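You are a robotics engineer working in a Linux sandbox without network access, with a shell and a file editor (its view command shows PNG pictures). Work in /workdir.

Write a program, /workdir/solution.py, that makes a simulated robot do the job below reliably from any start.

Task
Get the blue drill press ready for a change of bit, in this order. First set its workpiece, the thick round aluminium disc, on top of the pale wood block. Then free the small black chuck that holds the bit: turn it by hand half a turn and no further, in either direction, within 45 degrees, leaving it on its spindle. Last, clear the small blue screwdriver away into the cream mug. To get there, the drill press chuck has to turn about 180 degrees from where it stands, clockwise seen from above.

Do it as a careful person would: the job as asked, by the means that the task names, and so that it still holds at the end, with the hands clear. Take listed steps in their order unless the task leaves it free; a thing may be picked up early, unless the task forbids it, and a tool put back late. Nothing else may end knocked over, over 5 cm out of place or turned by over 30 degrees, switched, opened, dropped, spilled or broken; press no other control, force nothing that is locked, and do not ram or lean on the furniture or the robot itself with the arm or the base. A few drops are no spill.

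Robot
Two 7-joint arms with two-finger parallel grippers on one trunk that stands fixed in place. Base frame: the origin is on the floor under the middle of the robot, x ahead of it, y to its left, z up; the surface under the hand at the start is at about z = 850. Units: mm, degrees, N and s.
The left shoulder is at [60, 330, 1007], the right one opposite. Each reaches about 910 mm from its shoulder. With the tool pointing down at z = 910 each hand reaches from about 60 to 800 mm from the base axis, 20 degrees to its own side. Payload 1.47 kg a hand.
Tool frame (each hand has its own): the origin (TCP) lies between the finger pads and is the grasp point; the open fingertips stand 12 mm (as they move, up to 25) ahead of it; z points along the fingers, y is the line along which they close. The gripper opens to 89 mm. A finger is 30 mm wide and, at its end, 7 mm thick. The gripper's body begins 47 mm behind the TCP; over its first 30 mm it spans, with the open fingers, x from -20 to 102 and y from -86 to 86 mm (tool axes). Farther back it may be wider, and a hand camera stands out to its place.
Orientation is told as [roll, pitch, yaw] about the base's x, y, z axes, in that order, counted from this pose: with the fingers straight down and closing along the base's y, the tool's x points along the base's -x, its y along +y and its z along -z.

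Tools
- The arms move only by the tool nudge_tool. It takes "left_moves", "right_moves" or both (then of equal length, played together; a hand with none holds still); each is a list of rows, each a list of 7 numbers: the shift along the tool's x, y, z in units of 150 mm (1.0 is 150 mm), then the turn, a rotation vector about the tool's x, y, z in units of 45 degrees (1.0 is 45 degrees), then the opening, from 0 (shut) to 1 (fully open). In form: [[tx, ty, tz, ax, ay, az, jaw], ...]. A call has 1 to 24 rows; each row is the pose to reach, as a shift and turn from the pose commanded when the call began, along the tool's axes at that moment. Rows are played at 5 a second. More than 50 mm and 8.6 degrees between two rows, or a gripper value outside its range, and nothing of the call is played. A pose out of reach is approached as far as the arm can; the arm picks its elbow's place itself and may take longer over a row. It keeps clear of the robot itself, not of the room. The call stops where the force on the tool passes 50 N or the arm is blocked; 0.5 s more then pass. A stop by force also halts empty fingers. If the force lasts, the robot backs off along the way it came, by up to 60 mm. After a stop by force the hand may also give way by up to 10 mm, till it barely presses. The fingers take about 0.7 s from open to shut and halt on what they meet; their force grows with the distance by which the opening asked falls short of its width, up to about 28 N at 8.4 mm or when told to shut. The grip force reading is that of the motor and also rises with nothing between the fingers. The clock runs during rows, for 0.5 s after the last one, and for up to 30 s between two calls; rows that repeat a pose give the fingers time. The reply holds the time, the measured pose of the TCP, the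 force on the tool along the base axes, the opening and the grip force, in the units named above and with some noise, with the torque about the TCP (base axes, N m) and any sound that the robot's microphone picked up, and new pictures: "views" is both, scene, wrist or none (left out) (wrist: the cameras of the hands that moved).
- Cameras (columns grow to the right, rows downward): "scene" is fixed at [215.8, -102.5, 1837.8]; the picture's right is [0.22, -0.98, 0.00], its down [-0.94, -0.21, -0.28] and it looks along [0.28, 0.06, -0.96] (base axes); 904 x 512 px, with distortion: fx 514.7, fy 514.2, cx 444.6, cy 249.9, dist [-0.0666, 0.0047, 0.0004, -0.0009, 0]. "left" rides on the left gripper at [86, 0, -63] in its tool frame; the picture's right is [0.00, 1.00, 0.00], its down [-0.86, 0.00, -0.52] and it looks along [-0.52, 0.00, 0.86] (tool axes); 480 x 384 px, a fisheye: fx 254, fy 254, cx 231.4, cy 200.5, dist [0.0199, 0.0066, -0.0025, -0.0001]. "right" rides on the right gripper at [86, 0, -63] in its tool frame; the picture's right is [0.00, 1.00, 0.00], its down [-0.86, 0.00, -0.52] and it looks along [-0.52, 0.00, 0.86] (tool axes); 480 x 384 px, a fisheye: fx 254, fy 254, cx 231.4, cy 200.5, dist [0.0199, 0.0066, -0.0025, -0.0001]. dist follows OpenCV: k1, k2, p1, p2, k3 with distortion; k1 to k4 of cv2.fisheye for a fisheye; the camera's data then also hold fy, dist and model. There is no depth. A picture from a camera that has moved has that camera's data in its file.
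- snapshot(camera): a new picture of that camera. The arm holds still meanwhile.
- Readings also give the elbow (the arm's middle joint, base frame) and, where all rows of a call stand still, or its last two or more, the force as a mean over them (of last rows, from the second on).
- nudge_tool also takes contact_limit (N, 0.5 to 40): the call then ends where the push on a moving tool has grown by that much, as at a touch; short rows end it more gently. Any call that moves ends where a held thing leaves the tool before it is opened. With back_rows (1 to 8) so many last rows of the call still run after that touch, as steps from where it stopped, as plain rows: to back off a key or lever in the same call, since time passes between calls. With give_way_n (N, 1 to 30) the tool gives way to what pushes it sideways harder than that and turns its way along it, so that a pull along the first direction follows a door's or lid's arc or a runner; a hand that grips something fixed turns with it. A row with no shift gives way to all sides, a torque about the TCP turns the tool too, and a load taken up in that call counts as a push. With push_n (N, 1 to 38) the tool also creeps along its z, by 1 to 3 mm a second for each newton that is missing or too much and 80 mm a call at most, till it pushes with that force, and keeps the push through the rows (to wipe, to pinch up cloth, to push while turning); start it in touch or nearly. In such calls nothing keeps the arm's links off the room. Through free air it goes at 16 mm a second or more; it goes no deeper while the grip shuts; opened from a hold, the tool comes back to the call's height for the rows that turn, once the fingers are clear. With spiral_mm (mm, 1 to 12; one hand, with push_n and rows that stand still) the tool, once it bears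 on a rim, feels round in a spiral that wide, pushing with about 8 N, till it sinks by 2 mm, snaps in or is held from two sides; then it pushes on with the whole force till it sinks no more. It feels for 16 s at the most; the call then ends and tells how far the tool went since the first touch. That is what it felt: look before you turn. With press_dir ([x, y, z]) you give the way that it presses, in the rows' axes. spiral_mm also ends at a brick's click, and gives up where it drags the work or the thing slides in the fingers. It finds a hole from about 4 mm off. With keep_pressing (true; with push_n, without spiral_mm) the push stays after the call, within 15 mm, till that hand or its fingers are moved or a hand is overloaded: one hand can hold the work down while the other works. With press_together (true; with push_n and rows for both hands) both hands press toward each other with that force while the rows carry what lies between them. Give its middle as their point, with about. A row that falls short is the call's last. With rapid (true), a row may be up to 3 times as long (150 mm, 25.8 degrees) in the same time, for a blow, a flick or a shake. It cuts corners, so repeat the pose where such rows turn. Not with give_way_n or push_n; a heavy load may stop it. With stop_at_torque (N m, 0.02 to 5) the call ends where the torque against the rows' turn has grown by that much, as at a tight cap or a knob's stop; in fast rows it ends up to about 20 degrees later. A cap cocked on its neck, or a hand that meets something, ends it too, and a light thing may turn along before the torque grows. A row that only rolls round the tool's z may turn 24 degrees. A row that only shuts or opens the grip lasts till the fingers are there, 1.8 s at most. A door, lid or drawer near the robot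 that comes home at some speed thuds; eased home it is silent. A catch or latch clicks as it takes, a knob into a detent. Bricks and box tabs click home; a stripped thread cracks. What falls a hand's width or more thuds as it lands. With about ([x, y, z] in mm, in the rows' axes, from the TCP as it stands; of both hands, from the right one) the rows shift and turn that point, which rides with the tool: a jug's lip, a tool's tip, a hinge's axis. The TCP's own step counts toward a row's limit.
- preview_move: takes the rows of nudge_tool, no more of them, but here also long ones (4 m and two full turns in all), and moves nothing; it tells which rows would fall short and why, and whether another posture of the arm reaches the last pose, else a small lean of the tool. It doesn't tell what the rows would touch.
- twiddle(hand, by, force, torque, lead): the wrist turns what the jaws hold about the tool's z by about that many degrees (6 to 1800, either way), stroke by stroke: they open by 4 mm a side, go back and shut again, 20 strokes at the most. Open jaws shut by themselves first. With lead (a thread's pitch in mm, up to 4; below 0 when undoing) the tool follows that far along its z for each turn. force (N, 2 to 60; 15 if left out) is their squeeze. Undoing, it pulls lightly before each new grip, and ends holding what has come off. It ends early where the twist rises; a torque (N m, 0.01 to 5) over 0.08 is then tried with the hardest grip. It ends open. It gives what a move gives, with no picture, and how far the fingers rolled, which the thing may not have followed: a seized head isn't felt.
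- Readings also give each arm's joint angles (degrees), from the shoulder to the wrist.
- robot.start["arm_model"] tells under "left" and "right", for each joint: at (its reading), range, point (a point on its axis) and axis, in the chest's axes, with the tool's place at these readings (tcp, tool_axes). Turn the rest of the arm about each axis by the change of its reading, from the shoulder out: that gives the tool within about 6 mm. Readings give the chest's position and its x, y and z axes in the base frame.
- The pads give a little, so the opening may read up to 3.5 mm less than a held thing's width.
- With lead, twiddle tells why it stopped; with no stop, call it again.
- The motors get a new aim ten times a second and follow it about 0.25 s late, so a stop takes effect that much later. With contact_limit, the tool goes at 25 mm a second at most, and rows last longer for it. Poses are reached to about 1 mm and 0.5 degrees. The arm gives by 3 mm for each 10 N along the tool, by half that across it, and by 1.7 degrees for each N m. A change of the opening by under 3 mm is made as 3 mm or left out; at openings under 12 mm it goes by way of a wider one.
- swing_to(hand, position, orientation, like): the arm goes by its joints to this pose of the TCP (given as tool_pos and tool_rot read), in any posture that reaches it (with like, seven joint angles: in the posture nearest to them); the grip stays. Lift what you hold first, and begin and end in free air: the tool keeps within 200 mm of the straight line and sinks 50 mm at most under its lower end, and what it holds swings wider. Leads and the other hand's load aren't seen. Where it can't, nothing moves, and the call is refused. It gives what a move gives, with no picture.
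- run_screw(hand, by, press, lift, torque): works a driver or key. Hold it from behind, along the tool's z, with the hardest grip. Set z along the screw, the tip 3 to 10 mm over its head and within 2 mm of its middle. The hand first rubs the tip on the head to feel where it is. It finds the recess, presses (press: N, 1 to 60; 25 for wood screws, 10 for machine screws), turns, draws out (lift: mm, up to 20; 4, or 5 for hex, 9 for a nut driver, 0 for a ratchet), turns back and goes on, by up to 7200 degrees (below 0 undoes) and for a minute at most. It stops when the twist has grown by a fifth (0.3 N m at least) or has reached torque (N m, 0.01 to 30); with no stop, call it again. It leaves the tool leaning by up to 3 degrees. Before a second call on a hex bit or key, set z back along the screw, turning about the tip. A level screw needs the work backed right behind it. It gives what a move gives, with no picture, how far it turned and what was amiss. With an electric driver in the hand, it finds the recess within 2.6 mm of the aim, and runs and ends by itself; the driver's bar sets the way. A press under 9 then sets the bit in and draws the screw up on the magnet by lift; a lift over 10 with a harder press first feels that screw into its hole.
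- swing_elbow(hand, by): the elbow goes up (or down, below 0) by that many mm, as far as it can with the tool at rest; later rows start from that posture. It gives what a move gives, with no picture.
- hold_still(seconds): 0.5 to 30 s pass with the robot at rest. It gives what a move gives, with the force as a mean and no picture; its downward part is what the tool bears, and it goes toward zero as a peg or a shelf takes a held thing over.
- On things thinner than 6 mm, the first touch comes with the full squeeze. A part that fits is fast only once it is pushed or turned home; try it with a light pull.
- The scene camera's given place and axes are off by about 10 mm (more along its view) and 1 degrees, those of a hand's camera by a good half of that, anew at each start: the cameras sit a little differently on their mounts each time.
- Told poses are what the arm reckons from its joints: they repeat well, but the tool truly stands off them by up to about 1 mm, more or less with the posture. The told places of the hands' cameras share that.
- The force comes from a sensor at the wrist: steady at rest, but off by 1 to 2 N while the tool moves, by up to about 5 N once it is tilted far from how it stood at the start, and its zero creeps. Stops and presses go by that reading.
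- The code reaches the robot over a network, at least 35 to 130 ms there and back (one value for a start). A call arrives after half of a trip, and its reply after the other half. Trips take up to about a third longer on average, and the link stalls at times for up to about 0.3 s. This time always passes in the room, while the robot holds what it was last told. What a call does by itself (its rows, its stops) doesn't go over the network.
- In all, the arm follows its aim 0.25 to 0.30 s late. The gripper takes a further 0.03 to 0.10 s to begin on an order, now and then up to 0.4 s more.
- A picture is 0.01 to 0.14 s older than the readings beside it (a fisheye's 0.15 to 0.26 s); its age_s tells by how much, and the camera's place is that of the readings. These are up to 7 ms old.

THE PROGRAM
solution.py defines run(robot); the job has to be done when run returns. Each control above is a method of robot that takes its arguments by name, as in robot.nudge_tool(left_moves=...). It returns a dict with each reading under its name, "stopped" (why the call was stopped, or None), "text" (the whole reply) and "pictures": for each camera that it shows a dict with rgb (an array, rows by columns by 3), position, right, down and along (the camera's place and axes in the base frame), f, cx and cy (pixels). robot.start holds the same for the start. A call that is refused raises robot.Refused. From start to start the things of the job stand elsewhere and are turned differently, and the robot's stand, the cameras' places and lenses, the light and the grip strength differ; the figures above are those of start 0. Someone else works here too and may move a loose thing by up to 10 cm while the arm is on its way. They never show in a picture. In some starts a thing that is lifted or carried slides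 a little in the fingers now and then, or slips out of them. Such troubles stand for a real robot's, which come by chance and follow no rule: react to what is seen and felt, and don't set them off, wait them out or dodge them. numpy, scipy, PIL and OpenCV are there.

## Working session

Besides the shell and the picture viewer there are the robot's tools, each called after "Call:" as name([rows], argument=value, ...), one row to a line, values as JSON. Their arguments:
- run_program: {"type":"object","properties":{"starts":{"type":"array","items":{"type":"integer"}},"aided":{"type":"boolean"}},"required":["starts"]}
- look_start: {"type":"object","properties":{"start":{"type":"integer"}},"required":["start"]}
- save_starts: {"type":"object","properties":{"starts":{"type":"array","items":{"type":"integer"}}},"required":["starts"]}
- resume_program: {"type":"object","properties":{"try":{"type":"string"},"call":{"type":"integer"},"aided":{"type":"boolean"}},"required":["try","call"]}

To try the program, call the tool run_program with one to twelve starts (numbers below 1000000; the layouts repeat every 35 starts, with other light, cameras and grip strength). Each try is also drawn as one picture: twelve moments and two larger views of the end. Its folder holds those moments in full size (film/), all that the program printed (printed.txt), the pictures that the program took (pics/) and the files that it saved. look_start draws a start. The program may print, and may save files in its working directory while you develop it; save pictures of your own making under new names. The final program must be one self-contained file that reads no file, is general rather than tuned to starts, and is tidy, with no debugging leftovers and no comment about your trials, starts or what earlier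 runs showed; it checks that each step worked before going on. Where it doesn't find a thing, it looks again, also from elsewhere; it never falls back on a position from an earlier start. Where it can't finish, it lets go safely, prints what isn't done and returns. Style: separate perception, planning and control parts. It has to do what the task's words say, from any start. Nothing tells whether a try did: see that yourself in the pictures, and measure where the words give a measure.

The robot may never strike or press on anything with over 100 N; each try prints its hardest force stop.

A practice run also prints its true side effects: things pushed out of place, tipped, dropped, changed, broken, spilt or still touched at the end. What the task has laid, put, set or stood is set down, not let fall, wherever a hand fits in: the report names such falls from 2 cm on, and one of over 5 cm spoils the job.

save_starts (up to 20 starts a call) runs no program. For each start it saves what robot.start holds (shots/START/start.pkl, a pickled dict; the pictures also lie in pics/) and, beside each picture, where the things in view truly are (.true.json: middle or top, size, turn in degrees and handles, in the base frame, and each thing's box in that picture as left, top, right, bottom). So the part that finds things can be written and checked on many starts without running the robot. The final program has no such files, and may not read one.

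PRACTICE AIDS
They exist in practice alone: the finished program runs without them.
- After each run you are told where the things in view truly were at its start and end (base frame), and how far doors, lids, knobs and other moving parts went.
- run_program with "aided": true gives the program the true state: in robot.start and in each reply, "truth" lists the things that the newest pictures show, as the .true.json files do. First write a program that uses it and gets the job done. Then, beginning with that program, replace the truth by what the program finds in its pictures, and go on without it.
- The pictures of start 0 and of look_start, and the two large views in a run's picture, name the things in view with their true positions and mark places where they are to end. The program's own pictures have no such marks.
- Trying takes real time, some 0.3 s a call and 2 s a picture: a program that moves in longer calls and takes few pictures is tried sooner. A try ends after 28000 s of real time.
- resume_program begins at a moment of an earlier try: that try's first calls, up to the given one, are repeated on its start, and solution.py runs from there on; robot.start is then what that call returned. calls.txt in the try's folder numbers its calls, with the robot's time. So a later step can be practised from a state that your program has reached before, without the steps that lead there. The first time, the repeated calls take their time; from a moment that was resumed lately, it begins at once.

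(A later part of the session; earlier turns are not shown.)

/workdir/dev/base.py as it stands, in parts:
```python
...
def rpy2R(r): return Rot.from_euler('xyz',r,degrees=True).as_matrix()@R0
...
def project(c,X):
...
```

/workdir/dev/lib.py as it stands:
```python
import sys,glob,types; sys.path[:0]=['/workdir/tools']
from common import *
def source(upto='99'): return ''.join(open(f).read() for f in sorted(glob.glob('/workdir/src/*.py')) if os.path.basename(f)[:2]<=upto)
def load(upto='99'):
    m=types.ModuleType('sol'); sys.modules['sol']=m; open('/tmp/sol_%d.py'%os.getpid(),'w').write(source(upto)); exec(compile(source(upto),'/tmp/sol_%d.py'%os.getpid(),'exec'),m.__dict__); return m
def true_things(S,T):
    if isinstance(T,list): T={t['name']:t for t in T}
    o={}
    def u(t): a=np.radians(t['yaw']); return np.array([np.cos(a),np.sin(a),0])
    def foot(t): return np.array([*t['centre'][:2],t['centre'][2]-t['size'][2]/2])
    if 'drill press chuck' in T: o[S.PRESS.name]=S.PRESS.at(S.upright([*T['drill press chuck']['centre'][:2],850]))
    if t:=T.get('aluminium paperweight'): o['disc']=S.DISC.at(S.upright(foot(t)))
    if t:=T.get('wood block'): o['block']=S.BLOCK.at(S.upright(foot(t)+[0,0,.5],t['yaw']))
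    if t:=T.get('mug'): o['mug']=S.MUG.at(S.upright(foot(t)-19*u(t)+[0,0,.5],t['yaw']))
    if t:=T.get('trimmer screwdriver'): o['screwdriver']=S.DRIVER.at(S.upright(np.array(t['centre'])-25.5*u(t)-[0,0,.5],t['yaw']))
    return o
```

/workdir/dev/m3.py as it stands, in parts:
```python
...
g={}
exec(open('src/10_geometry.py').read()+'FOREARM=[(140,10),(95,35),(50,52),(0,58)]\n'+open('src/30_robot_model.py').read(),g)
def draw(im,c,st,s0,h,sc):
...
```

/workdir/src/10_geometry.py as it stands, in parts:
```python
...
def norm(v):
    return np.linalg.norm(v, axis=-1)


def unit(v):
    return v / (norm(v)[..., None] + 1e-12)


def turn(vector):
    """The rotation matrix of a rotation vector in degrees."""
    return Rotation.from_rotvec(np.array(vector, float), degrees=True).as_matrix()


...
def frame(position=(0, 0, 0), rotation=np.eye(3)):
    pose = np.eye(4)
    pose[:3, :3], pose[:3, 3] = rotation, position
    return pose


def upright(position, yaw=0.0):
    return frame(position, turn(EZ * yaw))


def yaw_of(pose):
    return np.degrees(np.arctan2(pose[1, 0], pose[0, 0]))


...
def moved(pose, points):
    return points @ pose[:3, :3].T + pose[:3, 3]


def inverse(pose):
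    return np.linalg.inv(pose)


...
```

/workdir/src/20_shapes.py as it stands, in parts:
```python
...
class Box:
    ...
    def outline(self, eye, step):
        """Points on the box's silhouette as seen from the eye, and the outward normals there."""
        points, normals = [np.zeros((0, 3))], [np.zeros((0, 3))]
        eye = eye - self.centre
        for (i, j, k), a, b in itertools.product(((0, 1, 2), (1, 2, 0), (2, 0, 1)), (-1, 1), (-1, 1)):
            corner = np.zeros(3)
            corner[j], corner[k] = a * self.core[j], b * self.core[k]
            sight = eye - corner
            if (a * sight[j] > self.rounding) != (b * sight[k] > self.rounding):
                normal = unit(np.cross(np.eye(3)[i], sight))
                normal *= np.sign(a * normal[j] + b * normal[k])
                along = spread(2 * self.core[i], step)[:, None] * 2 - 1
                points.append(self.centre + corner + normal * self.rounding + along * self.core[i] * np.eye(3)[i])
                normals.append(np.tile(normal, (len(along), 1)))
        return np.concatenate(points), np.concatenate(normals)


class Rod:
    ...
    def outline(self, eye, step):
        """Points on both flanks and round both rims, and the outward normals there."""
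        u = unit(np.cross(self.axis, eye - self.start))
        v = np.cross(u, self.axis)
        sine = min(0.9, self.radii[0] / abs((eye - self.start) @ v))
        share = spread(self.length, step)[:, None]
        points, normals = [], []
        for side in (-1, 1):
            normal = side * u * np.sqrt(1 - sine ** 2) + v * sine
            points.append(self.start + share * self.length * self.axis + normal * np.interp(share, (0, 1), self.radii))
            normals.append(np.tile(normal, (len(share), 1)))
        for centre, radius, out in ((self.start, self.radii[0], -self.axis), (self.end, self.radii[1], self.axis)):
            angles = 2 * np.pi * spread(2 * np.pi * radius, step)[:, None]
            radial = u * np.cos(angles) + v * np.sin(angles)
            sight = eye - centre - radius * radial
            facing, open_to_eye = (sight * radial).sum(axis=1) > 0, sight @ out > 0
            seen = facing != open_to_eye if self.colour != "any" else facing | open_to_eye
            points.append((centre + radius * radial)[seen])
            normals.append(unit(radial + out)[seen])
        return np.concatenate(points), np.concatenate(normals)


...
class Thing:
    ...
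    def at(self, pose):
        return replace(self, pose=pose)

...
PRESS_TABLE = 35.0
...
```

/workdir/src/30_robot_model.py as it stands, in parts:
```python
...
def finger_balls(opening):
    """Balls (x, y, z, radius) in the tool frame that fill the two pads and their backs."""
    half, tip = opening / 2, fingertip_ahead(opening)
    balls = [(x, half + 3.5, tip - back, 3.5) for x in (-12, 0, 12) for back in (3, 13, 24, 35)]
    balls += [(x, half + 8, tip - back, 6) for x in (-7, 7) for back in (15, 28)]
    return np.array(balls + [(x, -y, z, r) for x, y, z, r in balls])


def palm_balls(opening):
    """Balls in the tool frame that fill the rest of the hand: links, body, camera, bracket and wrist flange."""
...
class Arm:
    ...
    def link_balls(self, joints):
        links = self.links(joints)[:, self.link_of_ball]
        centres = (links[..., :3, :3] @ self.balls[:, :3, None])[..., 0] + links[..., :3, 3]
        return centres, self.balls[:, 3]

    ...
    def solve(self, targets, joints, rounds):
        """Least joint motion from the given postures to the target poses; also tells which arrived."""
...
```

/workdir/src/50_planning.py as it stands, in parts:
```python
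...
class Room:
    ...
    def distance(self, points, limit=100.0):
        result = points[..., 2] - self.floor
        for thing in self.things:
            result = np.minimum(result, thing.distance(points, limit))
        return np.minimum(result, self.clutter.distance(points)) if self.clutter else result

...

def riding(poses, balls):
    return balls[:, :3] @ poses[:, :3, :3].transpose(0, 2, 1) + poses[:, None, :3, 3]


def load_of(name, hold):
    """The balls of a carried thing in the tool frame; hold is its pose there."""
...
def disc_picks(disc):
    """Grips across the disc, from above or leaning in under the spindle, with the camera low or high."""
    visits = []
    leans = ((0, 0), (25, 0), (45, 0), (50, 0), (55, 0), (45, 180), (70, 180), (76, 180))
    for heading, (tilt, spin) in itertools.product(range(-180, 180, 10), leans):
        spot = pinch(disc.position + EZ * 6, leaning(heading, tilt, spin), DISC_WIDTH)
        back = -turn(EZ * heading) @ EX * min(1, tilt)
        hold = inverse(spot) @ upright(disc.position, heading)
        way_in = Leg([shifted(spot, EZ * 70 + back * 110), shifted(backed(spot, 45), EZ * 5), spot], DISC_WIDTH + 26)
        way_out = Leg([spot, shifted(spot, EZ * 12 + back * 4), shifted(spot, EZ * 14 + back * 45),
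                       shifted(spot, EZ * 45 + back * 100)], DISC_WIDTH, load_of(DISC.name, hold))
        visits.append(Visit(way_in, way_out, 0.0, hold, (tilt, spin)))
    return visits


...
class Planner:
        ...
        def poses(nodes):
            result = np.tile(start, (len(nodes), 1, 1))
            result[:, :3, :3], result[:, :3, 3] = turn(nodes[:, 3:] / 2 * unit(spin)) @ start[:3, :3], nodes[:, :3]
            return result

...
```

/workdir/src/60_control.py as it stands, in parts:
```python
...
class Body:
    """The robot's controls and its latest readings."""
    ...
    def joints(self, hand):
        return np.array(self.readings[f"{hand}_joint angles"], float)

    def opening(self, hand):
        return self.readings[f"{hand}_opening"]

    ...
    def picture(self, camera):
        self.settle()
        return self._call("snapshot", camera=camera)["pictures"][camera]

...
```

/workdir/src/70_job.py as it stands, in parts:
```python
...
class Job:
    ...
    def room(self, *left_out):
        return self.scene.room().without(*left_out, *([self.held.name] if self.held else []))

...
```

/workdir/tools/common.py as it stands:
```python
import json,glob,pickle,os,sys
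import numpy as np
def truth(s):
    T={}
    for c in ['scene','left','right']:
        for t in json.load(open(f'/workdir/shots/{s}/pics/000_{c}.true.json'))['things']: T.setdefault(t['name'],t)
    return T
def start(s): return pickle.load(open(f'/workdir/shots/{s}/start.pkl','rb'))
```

View /workdir/out/a.png

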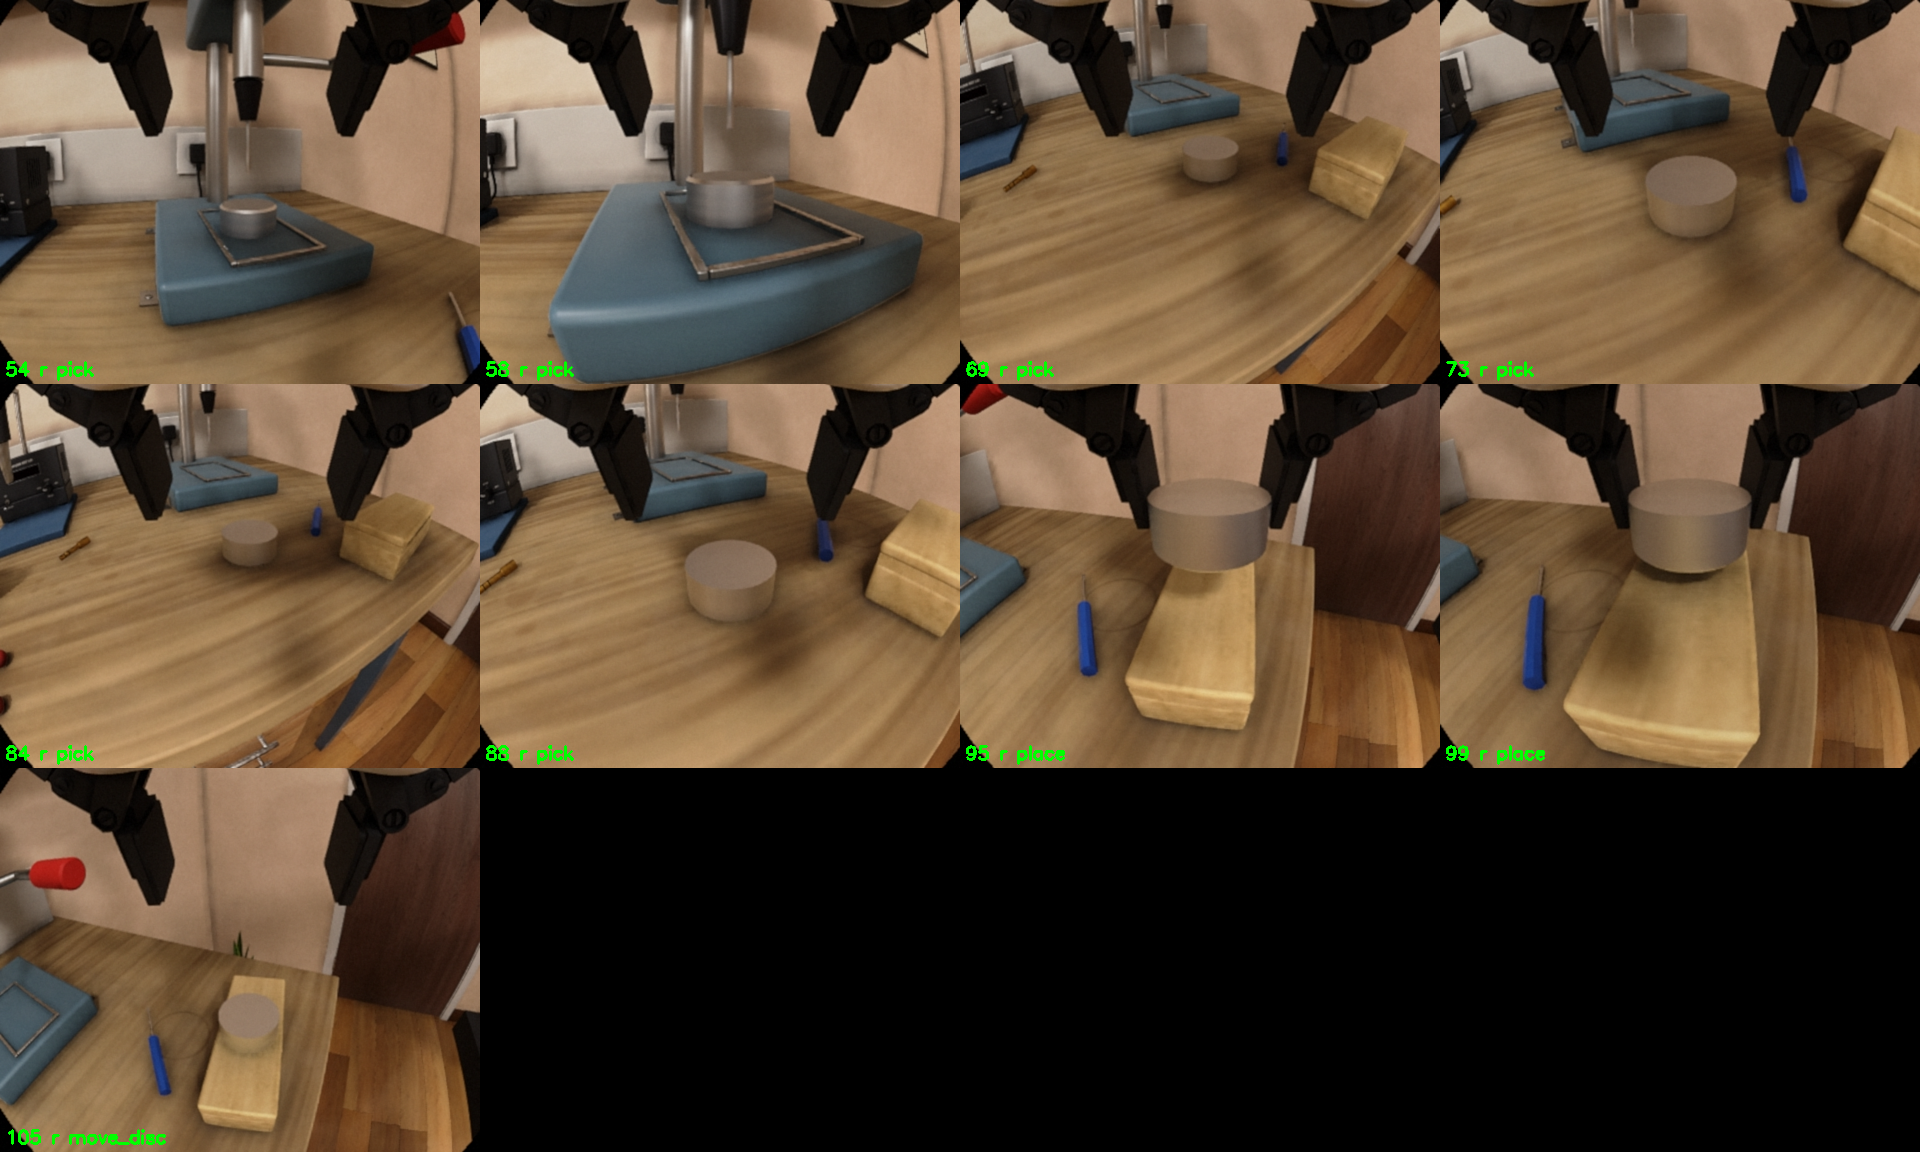

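```bash
cd /workdir && cat > dev/c1.py <<'E'
from lib import *; from base import project; import cv2
np.set_printoptions(precision=2,suppress=True,linewidth=200)
S=load('39'); rows={}
runs=sorted(glob.glob('runs/01[0-2]_start*'))+['runs/008_start0']
for r in runs:
    L=pickle.load(open(r+'/log.pkl','rb')); n=int(r.split('start')[1]); T=true_things(S,truth(n)); per={}
    if len(T)<5:
        for l in L['log'][:55]:
            for k,v in true_things(S,l['r'].get('truth',[])).items(): T.setdefault(k,v)
    P=T['drill press']
    pts={'bench':S.moved(P.pose,np.array([[x,y,0] for x in range(-300,-100,20) for y in range(-200,400,20)])),
     'table':S.moved(P.pose,np.array([[x,y,35] for x in range(-60,100,20) for y in (-60,60)])),
     'head':S.moved(P.pose,np.array([[x,y,z] for x in (-20,0,20) for y in (-15,0,15) for z in(290,300,310)])),
     'red':S.moved(P.pose,np.array([[x,-75,190] for x in range(-135,-100,5)])),
     'blocktop':S.moved(T['block'].pose,np.array([[x,y,43] for x in range(-60,61,20) for y in (-10,0,10)])),
     'disctop':S.moved(T['disc'].pose,np.array([[x,y,20] for x in (-6,0,6) for y in (-6,0,6)])),
     'mug':S.moved(T['mug'].pose,np.array([[x,y,z] for x in (-10,0,10) for y in (-10,0,10) for z in (30,50,70)])),
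     'handle':S.moved(T['screwdriver'].pose,np.array([[x,y,0] for x in range(-20,21,5) for y in (-6,-3,0,3,6)]))}
    for l in L['log']:
        if not('survey' in l['stack']): continue
        for c,p in l['pics'].items():
            im=cv2.GaussianBlur(cv2.imdecode(p['png'],1).astype(np.float32),(0,0),.8); lg=np.log(im+6)
            F=np.stack([lg.mean(2),lg[...,0]-lg[...,1],lg[...,2]-lg[...,1]],-1)
            for k,X in pts.items():
                uv=project(p,X).round().astype(int); ok=(uv>=0).all(1)&(uv<im.shape[1::-1]).all(1)
                if c!='scene': ok&=~((uv[:,1]>235)&((uv[:,0]<150)|(uv[:,0]>310)))
                if ok.mean()>.6:
                    v=F[uv[ok,1],uv[ok,0]]
                    if k=='handle': v=v[np.argsort(-v[:,2])[:6]]
                    per.setdefault((c,k),[]).append(np.median(v,0))
    for (c,k),v in per.items(): rows.setdefault((k,c=='scene'),[]).append((np.median(v,0),np.median(per[c,'bench'],0)))
for k in sorted(rows):
    a=np.array([x for x,b in rows[k]]); d=np.array([x-b for x,b in rows[k]])
    print(k,len(a),'abs',*np.percentile(a,[3,50,97],axis=0).T,' rel',*np.percentile(d,[3,50,97],axis=0).T)
E
python3 dev/c1.py
```

```text
('bench', False) 66 abs [4.48 4.72 4.98] [0.13 0.21 0.26] [-0.44 -0.35 -0.25]  rel [0. 0. 0.] [0. 0. 0.] [0. 0. 0.]
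('bench', True) 33 abs [4.49 4.76 4.93] [0.13 0.19 0.26] [-0.43 -0.34 -0.25]  rel [0. 0. 0.] [0. 0. 0.] [0. 0. 0.]
('blocktop', False) 66 abs [4.88 5.08 5.26] [0.07 0.16 0.23] [-0.46 -0.37 -0.28]  rel [0.19 0.35 0.5 ] [-0.1  -0.04 -0.  ] [-0.07 -0.02  0.01]
('blocktop', True) 33 abs [4.78 5.06 5.28] [0.06 0.17 0.23] [-0.45 -0.39 -0.29]  rel [0.14 0.32 0.48] [-0.1  -0.03  0.01] [-0.08 -0.04  0.  ]
('disctop', False) 66 abs [4.69 4.92 5.2 ] [0.04 0.12 0.18] [-0.21 -0.12 -0.03]  rel [-0.    0.21  0.4 ] [-0.16 -0.08 -0.06] [0.19 0.22 0.31]
('disctop', True) 33 abs [4.25 4.69 4.89] [0.01 0.1  0.18] [-0.18 -0.1  -0.01]  rel [-0.35 -0.07  0.31] [-0.17 -0.09 -0.05] [0.19 0.23 0.34]
('handle', False) 66 abs [3.94 4.28 4.72] [-0.63 -0.46 -0.25] [0.5  0.67 0.79]  rel [-0.73 -0.44  0.08] [-0.81 -0.67 -0.47] [0.84 1.01 1.12]
('handle', True) 33 abs [4.06 4.48 5.05] [-0.5  -0.3   0.21] [-0.27  0.52  0.71]  rel [-0.61 -0.23  0.12] [-0.73 -0.52 -0.01] [0.04 0.87 1.1 ]
('head', False) 66 abs [4.45 4.64 4.94] [-0.29 -0.22 -0.13] [-0.    0.11  0.18]  rel [-0.37 -0.06  0.16] [-0.47 -0.42 -0.37] [0.38 0.45 0.51]
('head', True) 33 abs [4.38 4.63 4.9 ] [-0.33 -0.26 -0.19] [0.06 0.12 0.21]  rel [-0.28 -0.11  0.07] [-0.5  -0.45 -0.41] [0.42 0.46 0.5 ]
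('mug', False) 66 abs [4.44 4.9  5.29] [0.03 0.1  0.21] [-0.36 -0.22 -0.11]  rel [-0.23  0.21  0.61] [-0.16 -0.11 -0.  ] [-0.    0.14  0.21]
('mug', True) 33 abs [3.67 4.17 5.05] [0.04 0.12 0.2 ] [-0.4  -0.33 -0.18]  rel [-1.04 -0.53  0.13] [-0.13 -0.08 -0.03] [-0.03  0.02  0.14]
('red', False) 33 abs [3.6  3.91 4.12] [1.42 1.57 1.67] [-0.37 -0.23 -0.14]  rel [-1.1  -0.89 -0.7 ] [1.3  1.38 1.44] [0.01 0.1  0.16]
('red', True) 33 abs [3.81 4.12 4.7 ] [-0.18  1.45  1.58] [-0.41 -0.2   0.07]  rel [-0.88 -0.51 -0.14] [-0.36  1.22  1.36] [-0.11  0.15  0.37]
('table', False) 66 abs [4.23 4.47 4.8 ] [-0.28 -0.2  -0.15] [0.01 0.1  0.17]  rel [-0.36 -0.25 -0.09] [-0.44 -0.41 -0.37] [0.41 0.45 0.47]
('table', True) 33 abs [4.24 4.5  4.72] [-0.31 -0.22 -0.11] [0.01 0.11 0.2 ]  rel [-0.47 -0.22 -0.14] [-0.47 -0.43 -0.27] [0.35 0.45 0.49]
```

```bash
cd /workdir && cat > dev/sl.py <<'E'
from lib import *; from base import rpy2R
np.set_printoptions(precision=1,suppress=True,linewidth=220)
for r in sys.argv[1:]:
    L=pickle.load(open(r+'/log.pkl','rb')); out={}
    for i,l in enumerate(L['log']):
        if l['held']:
            h,n,hold=l['held']; R=rpy2R(l['r'][h+'_tool_rot'])
            if l['r'][h+'_opening']<5 or 'set_jaw' in l['stack']: continue
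            t=[t for t in l['r'].get('truth',[]) if {'disc':'paperw','screwdriver':'screwd'}[n] in t['name']]
            if t:
                t=t[0]; c=(np.array(t['centre'])-l['r'][h+'_tool_pos'])@R; want=hold[:3,3]+hold[:3,:3]@({'disc':[0,0,12],'screwdriver':[25.5,0,0]}[n])
                out.setdefault(n,[]).append((c-want,t.get('tilt')))
    print(r,*[f"| {n} {max((x[0] for x in v),key=np.linalg.norm)} tilt {v[-1][1]}" for n,v in out.items()])
E
python3 dev/sl.py runs/01[012]_start*; python3 -c "
import cv2,numpy as np
im=cv2.imread('start0/pics/000_left.png').astype(float).mean(2); v,u=np.indices(im.shape); r=np.hypot(u-231.4,v-200.5)
for a in range(240,310,5): m=(r>=a)&(r<a+5)&(v<200); print(a,im[m].mean().round(),end='; ')
print()
r=np.hypot(u-239.5,v-191.5)
for a in range(240,310,5): m=(r>=a)&(r<a+5)&(v<200); print(a,im[m].mean().round(),end='; ')
"
```

```text
runs/010_start1 | disc [ 0.6  0.2 -0.7] tilt 0 | screwdriver [ 0.9 -0.7 -0.4] tilt 80
runs/010_start2 | disc [ 0.  -0.9 -0.1] tilt 0 | screwdriver [ 0.7 -1.1 -0.2] tilt 80
runs/010_start3 | disc [-0.8 -0.8  0.7] tilt 0 | screwdriver [ 0.3  1.8 -1.8] tilt 70
runs/010_start4 | disc [ 0.  -1.5  0.1] tilt 0 | screwdriver [ 0.6 -1.9  0.2] tilt 70
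runs/010_start5 | disc [-0.2 -1.1  0.4] tilt 0 | screwdriver [ 0.5 -1.   0.1] tilt 70
runs/010_start6 | disc [-0.4  0.6  0.4] tilt 0 | screwdriver [-0.5  0.1  4.5] tilt 75
runs/010_start7 | disc [3.  0.5 3.1] tilt 6 | screwdriver [-0.5 -0.6 -0.6] tilt 70
runs/010_start8 | disc [36.4  1.4 38.5] tilt 180 | screwdriver [ 1.4 -1.1  3.3] tilt 83
runs/011_start10 | disc [-0.5  0.7  3.9] tilt 2 | screwdriver [-0.2  0.2 -1.1] tilt 79
runs/011_start11 | disc [-0.3 -0.1 -0.5] tilt 0 | screwdriver [-3.3 -0.   1.1] tilt 80
runs/011_start12 | disc [ 0.4 -1.  -0.4] tilt 0 | screwdriver [ 1.5 -0.5  0.3] tilt 79
runs/011_start13 | disc [ 1.5  0.6 39.7] tilt 4 | screwdriver [-2.2  0.   2.1] tilt 83
runs/011_start14 | disc [-0.7 -0.4  0.1] tilt 0 | screwdriver [0.2 0.7 0.6] tilt 80
runs/011_start15 | disc [-0.2  1.4  0.5] tilt 0 | screwdriver [2.  0.6 4. ] tilt 85
runs/011_start16 | disc [1.  0.4 0.5] tilt 0 | screwdriver [ 0.4  0.9 -0.7] tilt 80
runs/011_start17 | disc [ 0.1 -0.6  0.3] tilt 0 | screwdriver [-0.2  0.1  1.2] tilt 80
runs/011_start18 | disc [0.2 0.7 0.6] tilt 0 | screwdriver [ 0.8  0.4 -0.6] tilt 69
runs/011_start19 | disc [ 0.2 -0.3  0.7] tilt 0 | screwdriver [0.2 0.  2.1] tilt 81
runs/011_start8 | disc [ 1.   0.1 -0.9] tilt 1 | screwdriver [-0.6 -1.   1.4] tilt 80
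runs/011_start9 | disc [ 1.1  0.1 -0.3] tilt 0 | screwdriver [ 1.4 -0.7 -0.8] tilt 80
runs/012_start20 | disc [ 0.2  0.4 -0.1] tilt 0 | screwdriver [0.8 0.7 0.5] tilt 70
runs/012_start21 | disc [0.2 0.9 1.8] tilt 0 | screwdriver [-0.3  0.7  2.9] tilt 72
runs/012_start22 | disc [0.1 1.1 0.2] tilt 0 | screwdriver [0.9 0.5 0.1] tilt 79
runs/012_start23 | disc [ 0.6  1.2 -1. ] tilt 3 | screwdriver [ 0.  -0.3  1.5] tilt 80
runs/012_start24 | disc [-0.2 -1.2  0.7] tilt 0 | screwdriver [-0.6  0.3  0.2] tilt 69
runs/012_start25 | disc [121.3 -32.2 -19.5] tilt 180 | screwdriver [-0.1 -0.1  2.8] tilt 82
runs/012_start26 | disc [ 0.8 -0.4 -0.1] tilt 0 | screwdriver [ 0.9 -0.7 -1. ] tilt 70
runs/012_start27 | disc [ 0.3 -1.1 -0.1] tilt 0 | screwdriver [-0.9 -0.5 -0.7] tilt 79
runs/012_start28 | disc [-0.7  0.7 -0.2] tilt 0 | screwdriver [-0.6  0.7 -0.1] tilt 80
runs/012_start29 | disc [0.4 0.4 0.4] tilt 1 | screwdriver [ 1.3 -1.5  1.5] tilt 80
runs/012_start30 | disc [ 0.3  0.5 -0.2] tilt 0 | screwdriver [-3.6  0.1  3. ] tilt 85
runs/012_start31 | disc [ 0.6 -0.9  0.2] tilt 0 | screwdriver [-0.   0.7 -0.7] tilt 80
240 93.0; 245 95.0; 250 93.0; 255 93.0; 260 97.0; 265 102.0; 270 117.0; 275 125.0; 280 121.0; 285 119.0; 290 80.0; 295 0.0; 300 0.0; 305 0.0; 
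240 97.0; 245 93.0; 250 94.0; 255 99.0; 260 102.0; 265 102.0; 270 117.0; 275 114.0; 280 47.0; 285 22.0; 290 16.0; 295 0.0; 300 0.0; 305 0.0; 
```

```bash
cd /workdir && python3 - <<'E'
p='src/20_shapes.py'; s=open(p).read()
s=s.replace('''        """Points on the box's silhouette as seen from the eye, and the outward normals there."""''','''        """Points on the edges that the eye can make out, and the normals there, outward and across the sight."""''')
s=s.replace('''            if (a * sight[j] > self.rounding) != (b * sight[k] > self.rounding):
''','''            if shows(self, a * sight[j] > self.rounding, b * sight[k] > self.rounding):
''')
s=s.replace('''                normal *= np.sign(a * normal[j] + b * normal[k])
''','''                normal *= np.copysign(1, a * normal[j] + b * normal[k])
''')
s=s.replace('''        """Points on both flanks and round both rims, and the outward normals there."""''','''        """Points on both flanks and round both rims, and the normals there, outward and across the sight."""''')
s=s.replace('''            facing, open_to_eye = (sight * radial).sum(axis=1) > 0, sight @ out > 0
            seen = facing != open_to_eye if self.colour != "any" else facing | open_to_eye
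            points.append((centre + radius * radial)[seen])
            normals.append(unit(radial + out)[seen])
        return np.concatenate(points), np.concatenate(normals)
''','''            facing, normal = dot(sight, radial) > 0, unit(np.cross(np.cross(self.axis, radial), sight))
            inset = facing[:, None] * self.wall if self.wall and centre is self.end else 0
            seen = shows(self, facing, sight @ out > 0)
            points.append((centre + (radius - inset) * radial)[seen])
            normals.append((normal * np.copysign(1, dot(normal, radial + out))[:, None])[seen])
        return np.concatenate(points), np.concatenate(normals)


def shows(solid, one_face_seen, other_face_seen):
    """A painted solid is told by its silhouette, any other by each edge in sight."""
    return one_face_seen | other_face_seen if solid.colour == "any" else one_face_seen != other_face_seen
''')
open(p,'w').write(s)
p='src/10_geometry.py'; s=open(p).read()
s=s.replace('''def unit(v):''','''def dot(a, b):
    return (a * b).sum(axis=-1)


def unit(v):''')
s=s.replace('''def inverse(pose):''','''def riding(poses, points):
    """The same points moved with each of many poses; further columns, such as radii, are left out."""
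    return points[:, :3] @ poses[:, :3, :3].transpose(0, 2, 1) + poses[:, None, :3, 3]


def inverse(pose):''')
open(p,'w').write(s)
p='src/50_planning.py'; s=open(p).read()
s=s.replace('''def riding(poses, balls):
    return balls[:, :3] @ poses[:, :3, :3].transpose(0, 2, 1) + poses[:, None, :3, 3]


''','')
open(p,'w').write(s)
E
cat > src/40_perception.py <<'E'
# ======================================================================================================================
# Perception
# ======================================================================================================================

# A tint is log brightness, log red over green and log blue over green, each counted from the wood of the bench.
USUAL_BENCH = np.array([4.72, 0.2, -0.35])
PAINTS = {  # tint and its spread
    "teal": ((-0.15, -0.42, 0.45), (0.7, 0.18, 0.18)),
    "red": ((-0.8, 1.35, 0.1), (0.8, 0.5, 0.4)),
    "black": ((-1.6, -0.2, 0.3), (0.7, 0.5, 0.5)),
    "blue": ((-0.5, -0.7, 1.1), (0.9, 0.45, 0.33)),
}
FISHEYE_FIELD = np.radians(61)


def likeness(tints, paint):
    middle, spread_of = np.array(paint, np.float32)
    return np.exp(-0.5 * (((tints - middle) / spread_of) ** 2).sum(axis=-1))


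def mean_of_seen(values, axis, least=1):
    """The mean of the values that are not NaN; with fewer than the least count, the missing ones count as zero."""
    return np.nansum(values, axis=axis) / np.maximum(np.isfinite(values).sum(axis=axis), least)


@dataclass(eq=False)
class Camera:
    """What is learnt about a camera: how it sits off its told mount (shift, turn), and its colour cast."""
    doubt: np.ndarray
    mount: np.ndarray = field(default_factory=lambda: np.zeros(6))
    bench: np.ndarray = field(default_factory=USUAL_BENCH.copy)


class View:
    """A picture as tints, NaN where the robot hides the room."""

    def __init__(self, camera, picture, robot_balls):
        axes = np.column_stack([picture[name] for name in ("right", "down", "along")])
        self.camera, self.told = camera, frame(picture["position"], Rotation.from_matrix(axes).as_matrix())
        self.focal = np.array([picture["f"], picture.get("fy", picture["f"])])
        self.centre = np.array([picture["cx"], picture["cy"]])
        self.bend, self.fisheye = np.array(picture.get("dist", np.zeros(5))), picture.get("model") == "fisheye"
        logs = np.log(cv2.GaussianBlur(picture["rgb"].astype(np.float32), (0, 0), 0.7) + 6)
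        self.image = np.dstack([logs.mean(axis=2), logs[..., 0] - logs[..., 1], logs[..., 2] - logs[..., 1]])
        self.image[self._covered(robot_balls)] = np.nan

    @property
    def pose(self):
        return self.told @ frame(self.camera.mount[:3], turn(self.camera.mount[3:]))

    @property
    def eye(self):
        return self.pose[:3, 3]

    def pixel_size(self, points):
        return norm(points - self.eye) / self.focal[0]

    def project(self, points, field_angle=FISHEYE_FIELD):
        x, y, z = np.moveaxis(moved(inverse(self.pose), points), -1, 0)
        k, off_axis = self.bend, np.hypot(x, y) + 1e-9
        angle = np.arctan2(off_axis, z)
        if self.fisheye:
            scale = angle * np.polyval([*k[3::-1], 1], angle ** 2) / off_axis
            u, v = x * scale, y * scale
        else:
            x, y = x / np.maximum(z, 1), y / np.maximum(z, 1)
            r2 = x * x + y * y
            scale = np.polyval([k[4], k[1], k[0], 1], r2) + 2 * (k[2] * y + k[3] * x)
            u, v = x * scale + k[3] * r2, y * scale + k[2] * r2
        return np.where(angle[..., None] < field_angle, np.stack([u, v], axis=-1) * self.focal + self.centre, -1e4)

    def tints(self, points):
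        pixels = self.project(points).astype(np.float32).reshape(-1, 2)
        rows = np.resize(pixels, (len(pixels) // 1024 + 1, 1024, 2))
        values = cv2.remap(self.image, rows, None, cv2.INTER_LINEAR, borderValue=(np.nan,) * 3)
        return values.reshape(-1, 3)[:len(pixels)].reshape(points.shape) - self.camera.bench.astype(np.float32)

    def _covered(self, balls):
        mask = np.zeros(self.image.shape[:2], np.uint8)
        ring = np.linspace(0, 2 * np.pi, 12, endpoint=False)[:, None]
        for *centre, radius in balls:
            sight = centre - self.eye
            if norm(sight) > radius + 5 and sight @ self.pose[:3, 2] > 0.2 * norm(sight):
                u = unit(np.cross(sight, self.pose[:3, 0]))
                rim = (u * np.cos(ring) + np.cross(unit(sight), u) * np.sin(ring)) / np.sqrt(1 - (radius / norm(sight)) ** 2)
                pixels = self.project(centre + rim * radius, np.radians(120 if self.fisheye else 75))
                if (pixels > -1e4).all():
                    cv2.fillConvexPoly(mask, pixels.round().astype(np.int32), 1)
        return mask > 0

    def in_sight(self, points, things):
        """Which points no thing stands in front of."""
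        rays = points[:, None] + unit(self.eye - points)[:, None] * (2.5 + np.arange(45) ** 1.55)[:, None]
        short_of_eye = norm(rays - points[:, None]) < norm(self.eye - points)[:, None]
        clear = np.ones(len(points), bool)
        for thing in things:
            clear &= ~((thing.distance(rays, 1.0) < -0.3) & short_of_eye).any(axis=1)
        return clear


# ---- Fitting shapes to the edges in pictures ----

EDGE_WEIGHTS = np.array([1.0, 2.0, 2.0], np.float32)
FAINT_EDGE = 0.07


@dataclass
class Edges:
    """A thing's outline in one view: how far, in pixels, the picture's edges lie off it, and how plain they are."""
    view: View
    thing: Thing
    points: np.ndarray
    normals: np.ndarray
    offsets: np.ndarray
    plainness: np.ndarray

    @property
    def slack(self):
        return np.hypot(0.7, 0.5 / self.view.pixel_size(self.points))

    @property
    def matches(self):
        return (np.abs(self.offsets) < 2 * self.slack) * self.plainness


def find_edges(view, thing, things, reach):
    """Looks across the outline for the nearest plain edge, up to a reach in mm."""
    pixel = view.pixel_size(thing.position)
    eye = moved(inverse(thing.pose), view.eye)
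    parts = [(solid.colour, *solid.outline(eye, max(2.0, 3.5 * pixel))) for solid in thing.solids if solid.colour]
    colours = np.concatenate([[colour] * len(points) for colour, points, _ in parts])
    points = moved(thing.pose, np.concatenate([part[1] for part in parts]))
    normals = np.concatenate([part[2] for part in parts]) @ thing.pose[:3, :3].T
    half = int(np.clip(reach / pixel, 3, 30))
    steps = np.arange(-half - 3, half + 4)
    tints = view.tints(points[:, None] + (normals * view.pixel_size(points)[:, None])[:, None] * steps[:, None])
    seen = np.isfinite(tints[:, half:half + 7]).all(axis=(1, 2))
    seen[seen] = view.in_sight(points[seen], things)
    points, normals, colours, tints = points[seen], normals[seen], colours[seen], tints[seen]

    change = np.nan_to_num(norm((tints[:, 3:-1] - tints[:, 1:-3]) * EDGE_WEIGHTS))
    before, here, after = change[:, :-2], change[:, 1:-1], change[:, 2:]
    plainness = (here >= np.maximum(before, after)) * here ** 2 / (here ** 2 + FAINT_EDGE ** 2)
    for colour in set(colours) & set(PAINTS):
        alike = np.nan_to_num(likeness(tints[colours == colour], PAINTS[colour]), nan=0.5)
        plainness[colours == colour] *= np.clip(2 * (alike[:, 1:-5] - alike[:, 5:-1]), 0, 1)
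    best = np.arange(len(points)), (plainness * np.exp(-(steps[3:-3] / half) ** 2)).argmax(axis=1)
    fraction = (after - before)[best] / (2 * (2 * here - before - after)[best] + 1e-6)
    return Edges(view, thing, points, normals, best[1] - half + np.clip(fraction, -0.5, 0.5), plainness[best])


def fit(things, views, others, reaches, cameras=(), doubt=(30, 30, 1, 0.2, 0.2, 20)):
    """Moves things, and the mounts of the given cameras, until the outlines lie on the edges in the views."""
    things, cameras = list(things), list(cameras)
    firmness = np.concatenate([doubt] * len(things) + [camera.doubt for camera in cameras]) ** -2.0
    state = np.concatenate([np.zeros(6 * len(things))] + [camera.mount for camera in cameras])
    for reach in reaches:
        rows, offsets, slacks, weights, spans = [], [], [], [], []
        for (index, thing), view in itertools.product(enumerate(things), views):
            edges = find_edges(view, thing, things + others, reach)
            pixel, axes = view.pixel_size(edges.points), view.pose[:3, :3]
            slopes = np.zeros((len(pixel), len(things) + len(cameras), 6))
            slopes[:, index] = np.hstack([edges.normals, np.radians(np.cross(edges.points - thing.position, edges.normals))])
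            if view.camera in cameras:
                lever = np.radians(np.cross(edges.points - view.eye, edges.normals))
                slopes[:, len(things) + cameras.index(view.camera)] = -np.hstack([edges.normals @ axes, lever @ axes])
            rows.append(slopes.reshape(len(pixel), len(state)) / pixel[:, None])
            offsets.append(edges.offsets)
            slacks.append(edges.slack)
            weights.append(edges.plainness / edges.slack ** 2 / 4)
            spans.append(np.maximum(reach / pixel / 3, edges.slack))
        rows, offsets, slacks, weights, spans = map(np.concatenate, (rows, offsets, slacks, weights, spans))
        step = np.zeros(len(state))
        for narrowing in (2, 1, 1, 0.5, 0.5):
            trusted = rows.T * weights / (1 + ((offsets - rows @ step) / np.maximum(spans * narrowing, slacks)) ** 2)
            step = np.linalg.solve(trusted @ rows + np.diag(firmness), trusted @ offsets - firmness * state)
        state += step
        for index, (thing, change) in enumerate(zip(things, step.reshape(-1, 6))):
            things[index] = thing.at(frame(thing.position + change[:3], turn(change[3:]) @ thing.pose[:3, :3]))
        for camera, mount in zip(cameras, state.reshape(-1, 6)[len(things):]):
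            camera.mount = mount.copy()
    return things


# ---- Searching ----

def grid(*ranges):
    return np.stack(np.meshgrid(*ranges, indexing="ij"), axis=-1)


def search_press(views, around, reach, step):
    """The pose of the press that puts its painted parts on their colours best, and how well, from 0 to 1."""
    table = grid((-65, -20, 25), (-70, -50, 50, 70), [PRESS_TABLE - 3]).reshape(-1, 3)
    head = grid((-25, 20, 70), (-28, 28), (265, 330)).reshape(-1, 3)
    handle = grid((-138, -118, -98), [-75], [190]).reshape(-1, 3)
    beside = np.array([(-105, y, 0) for y in (-60, 0, 60)] + [(x, y, 0) for x in (-70, 10) for y in (-110, 110)])
    places = grid(*(np.arange(-span, span + 1, step) for span in reach), [0]).reshape(-1, 3) + around
    best = (0.0, None)
    for yaw in np.arange(-24, 25, np.clip(step / 2, 3, 8)):
        def painted(points, colour):
            points = places[:, None] + moved(upright((0, 0, 0), yaw), points)
            return mean_of_seen(np.hstack([likeness(view.tints(points), PAINTS[colour]) for view in views]), 1, 3)

        score = (painted(table, "teal") + painted(head, "teal") + painted(handle, "red") - painted(beside, "teal")) / 3
        if score.max() > best[0]:
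            best = (score.max(), upright(places[score.argmax()], yaw))
    return best
E
cat > dev/per.py <<'E'
from lib import *; import cv2,time
np.set_printoptions(precision=1,suppress=True,linewidth=220)
S=load('69')
class Robot: pass
def body_of(start):
    r=Robot(); r.start=start; return S.Body(r)
def balls(body,held=None):
    out=[]
    for h in S.HANDS:
        c,r=body.arms[h].link_balls(body.joints(h)); out.append(np.column_stack([c[0],r+8]))
        b=np.concatenate([S.finger_balls(body.opening(h)),S.palm_balls(body.opening(h))]); out.append(np.column_stack([S.moved(body.pose(h),b[:,:3]),b[:,3]+4]))
    return np.concatenate(out)
def cameras(): return {n:S.Camera(np.array([5,5,5,.6,.6,.6])*(2 if n=='scene' else 1)) for n in('left','right','scene')}
def pic(p): return {**p,'rgb':cv2.imdecode(p['png'],1)} if 'png' in p else p
def full_truth(L,n):
    T=true_things(S,truth(n))
    for l in L['log'][:55]:
        for k,v in true_things(S,l['r'].get('truth',[])).items(): T.setdefault(k,v)
    return T
def show(views,things,fn='out/a.png',reach=4,cols=3):
    ims=[]
    for v in views:
        F=v.image; g=F[...,0]-(F[...,1]+F[...,2])/3; im=np.exp(np.dstack([g+F[...,1],g,g+F[...,2]]))-6; im=np.nan_to_num(im,nan=60).clip(0,255).astype(np.uint8)
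        k=640/im.shape[1] if v.fisheye else 1.; im=cv2.resize(im,None,fx=k,fy=k,interpolation=cv2.INTER_CUBIC)
        for t in things:
            e=S.find_edges(v,t,things,reach)
            for q,m in zip(v.project(e.points),e.matches): cv2.circle(im,tuple(np.round(((q+.5)*k-.5)*8).astype(int)),7,(0,255,0) if m>.5 else (255,255,0) if m>.2 else (255,0,255),-1,cv2.LINE_AA,3)
        ims.append(im[:512,:640] if v.fisheye else im[:512,130:770])
    while len(ims)%cols: ims.append(ims[0]*0)
    cv2.imwrite(fn,np.concatenate([np.concatenate(ims[i:i+cols],1) for i in range(0,len(ims),cols)])[...,::-1])
E
cat > dev/t1.py <<'E'
from per import *
for n in range(35):
    st=start(n); b=body_of(st); C=cameras(); t=time.time()
    V=[S.View(C[c],p,balls(b)) for c,p in st['pictures'].items() if c in sys.argv[1].split(',')]
    sc,P=S.search_press(V,np.array([750,0,850]),(300,450),15); T=true_things(S,truth(n))
    print(n,round(sc,2),P[:3,3]-T['drill press'].position,round(S.yaw_of(P)),round(time.time()-t,1),end=' | ')
E
export OMP_NUM_THREADS=1; python3 dev/t1.py scene; echo; python3 dev/t1.py scene,left,right
```

```text
0 0.8 [-15.  -5.   0.] -2 0.1 | 1 0.91 [ 5. -5.  0.] -2 0.1 | 2 0.89 [ 5. 25.  0.] -2 0.1 | 3 0.85 [-10. -20.   0.] -2 0.1 | 4 0.87 [-10.  10.   0.] 6 0.1 | 5 0.81 [ 5. 10.  0.] 6 0.1 | 6 0.81 [5. 0. 0.] -2 0.1 | 7 0.83 [-25.   0.   0.] -2 0.1 | 8 0.91 [-5. 20.  0.] -2 0.1 | 9 0.65 [20.  5.  0.] -2 0.1 | 10 0.91 [0. 0. 0.] -2 0.1 | 11 0.89 [  0. -25.   0.] -2 0.1 | 12 0.91 [0. 5. 0.] -2 0.1 | 13 0.85 [-5.  5.  0.] -2 0.1 | 14 0.76 [-15.  25.   0.] 6 0.1 | 15 0.78 [-5. 10.  0.] -2 0.1 | 16 0.78 [ 5. 15.  0.] 6 0.1 | 17 0.74 [-5.  5.  0.] -2 0.1 | 18 0.9 [-10.  -5.   0.] -2 0.1 | 19 0.76 [20. -5.  0.] -9 0.1 | 20 0.94 [35.  0.  0.] -2 0.1 | 21 0.9 [-10.  -5.   0.]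 -2 0.1 | 22 0.85 [10. 15.  0.] -2 0.1 | 23 0.75 [-15.   0.   0.] 6 0.1 | 24 0.87 [20. -5.  0.] -2 0.1 | 25 0.94 [0. 5. 0.] -2 0.1 | 26 0.87 [  0. -20.   0.] -2 0.1 | 27 0.8 [-10.  -5.   0.] -2 0.1 | 28 0.81 [-5. -5.  0.] -2 0.1 | 29 0.86 [-25. -20.   0.] -2 0.1 | 30 0.91 [ 15. -10.   0.] -2 0.1 | 31 0.95 [-5. 10.  0.] -2 0.1 | 32 0.88 [-10.  10.   0.] -2 0.1 | 33 0.79 [15. -5.  0.] -2 0.1 | 34 0.79 [-20.   0.   0.] -2 0.1 | 
0 0.81 [ 0. -5.  0.] -2 0.2 | 1 0.92 [ 5. -5.  0.] -2 0.2 | 2 0.64 [-10.  -5.   0.] -2 0.2 | 3 0.75 [-10.  10.   0.] 6 0.2 | 4 0.78 [ 5. -5.  0.] -2 0.2 | 5 0.86 [ 5. 10.  0.] 6 0.2 | 6 0.78 [-10.   0.   0.] -2 0.2 | 7 0.77 [-10.   0.   0.] -2 0.2 | 8 0.76 [-20.  20.   0.] 6 0.2 | 9 0.73 [-10.   5.   0.] 6 0.2 | 10 0.89 [0. 0. 0.] -2 0.2 | 11 0.79 [  0. -10.   0.] -2 0.2 | 12 0.93 [0. 5. 0.] -2 0.2 | 13 0.87 [-5.  5.  0.] 6 0.2 | 14 0.7 [ 0. 10.  0.] -2 0.2 | 15 0.7 [-5. 10.  0.] -2 0.2 | 16 0.79 [5. 0. 0.] -2 0.2 | 17 0.79 [-5.  5.  0.] -2 0.2 | 18 0.87 [-10.  -5.   0.] -2 0.2 | 19 0.73 [ 5. -5.  0.] -2 0.2 | 20 0.89 [35.  0.  0.] -2 0.2 | 21 0.89 [-10.  -5.   0.] -2 0.2 | 22 0.77 [10. 15.  0.] 6 0.2 | 23 0.8 [-15.   0.   0.] 6 0.2 | 24 0.8 [ 5. 10.  0.] 6 0.2 | 25 0.81 [0. 5. 0.] -2 0.2 | 26 0.75 [  0. -20.   0.] -2 0.2 | 27 0.86 [-10.  -5.   0.] -2 0.2 | 28 0.81 [-5. -5.  0.] -2 0.2 | 29 0.78 [-10.  -5.   0.] -2 0.2 | 30 0.86 [0. 5. 0.] -2 0.2 | 31 0.86 [-5. 10.  0.] 6 0.2 | 32 0.87 [-10.  10.   0.] -2 0.2 | 33 0.8 [15. -5.  0.] -2 0.2 | 34 0.8 [-20.   0.   0.] -2 0.2 | 
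```

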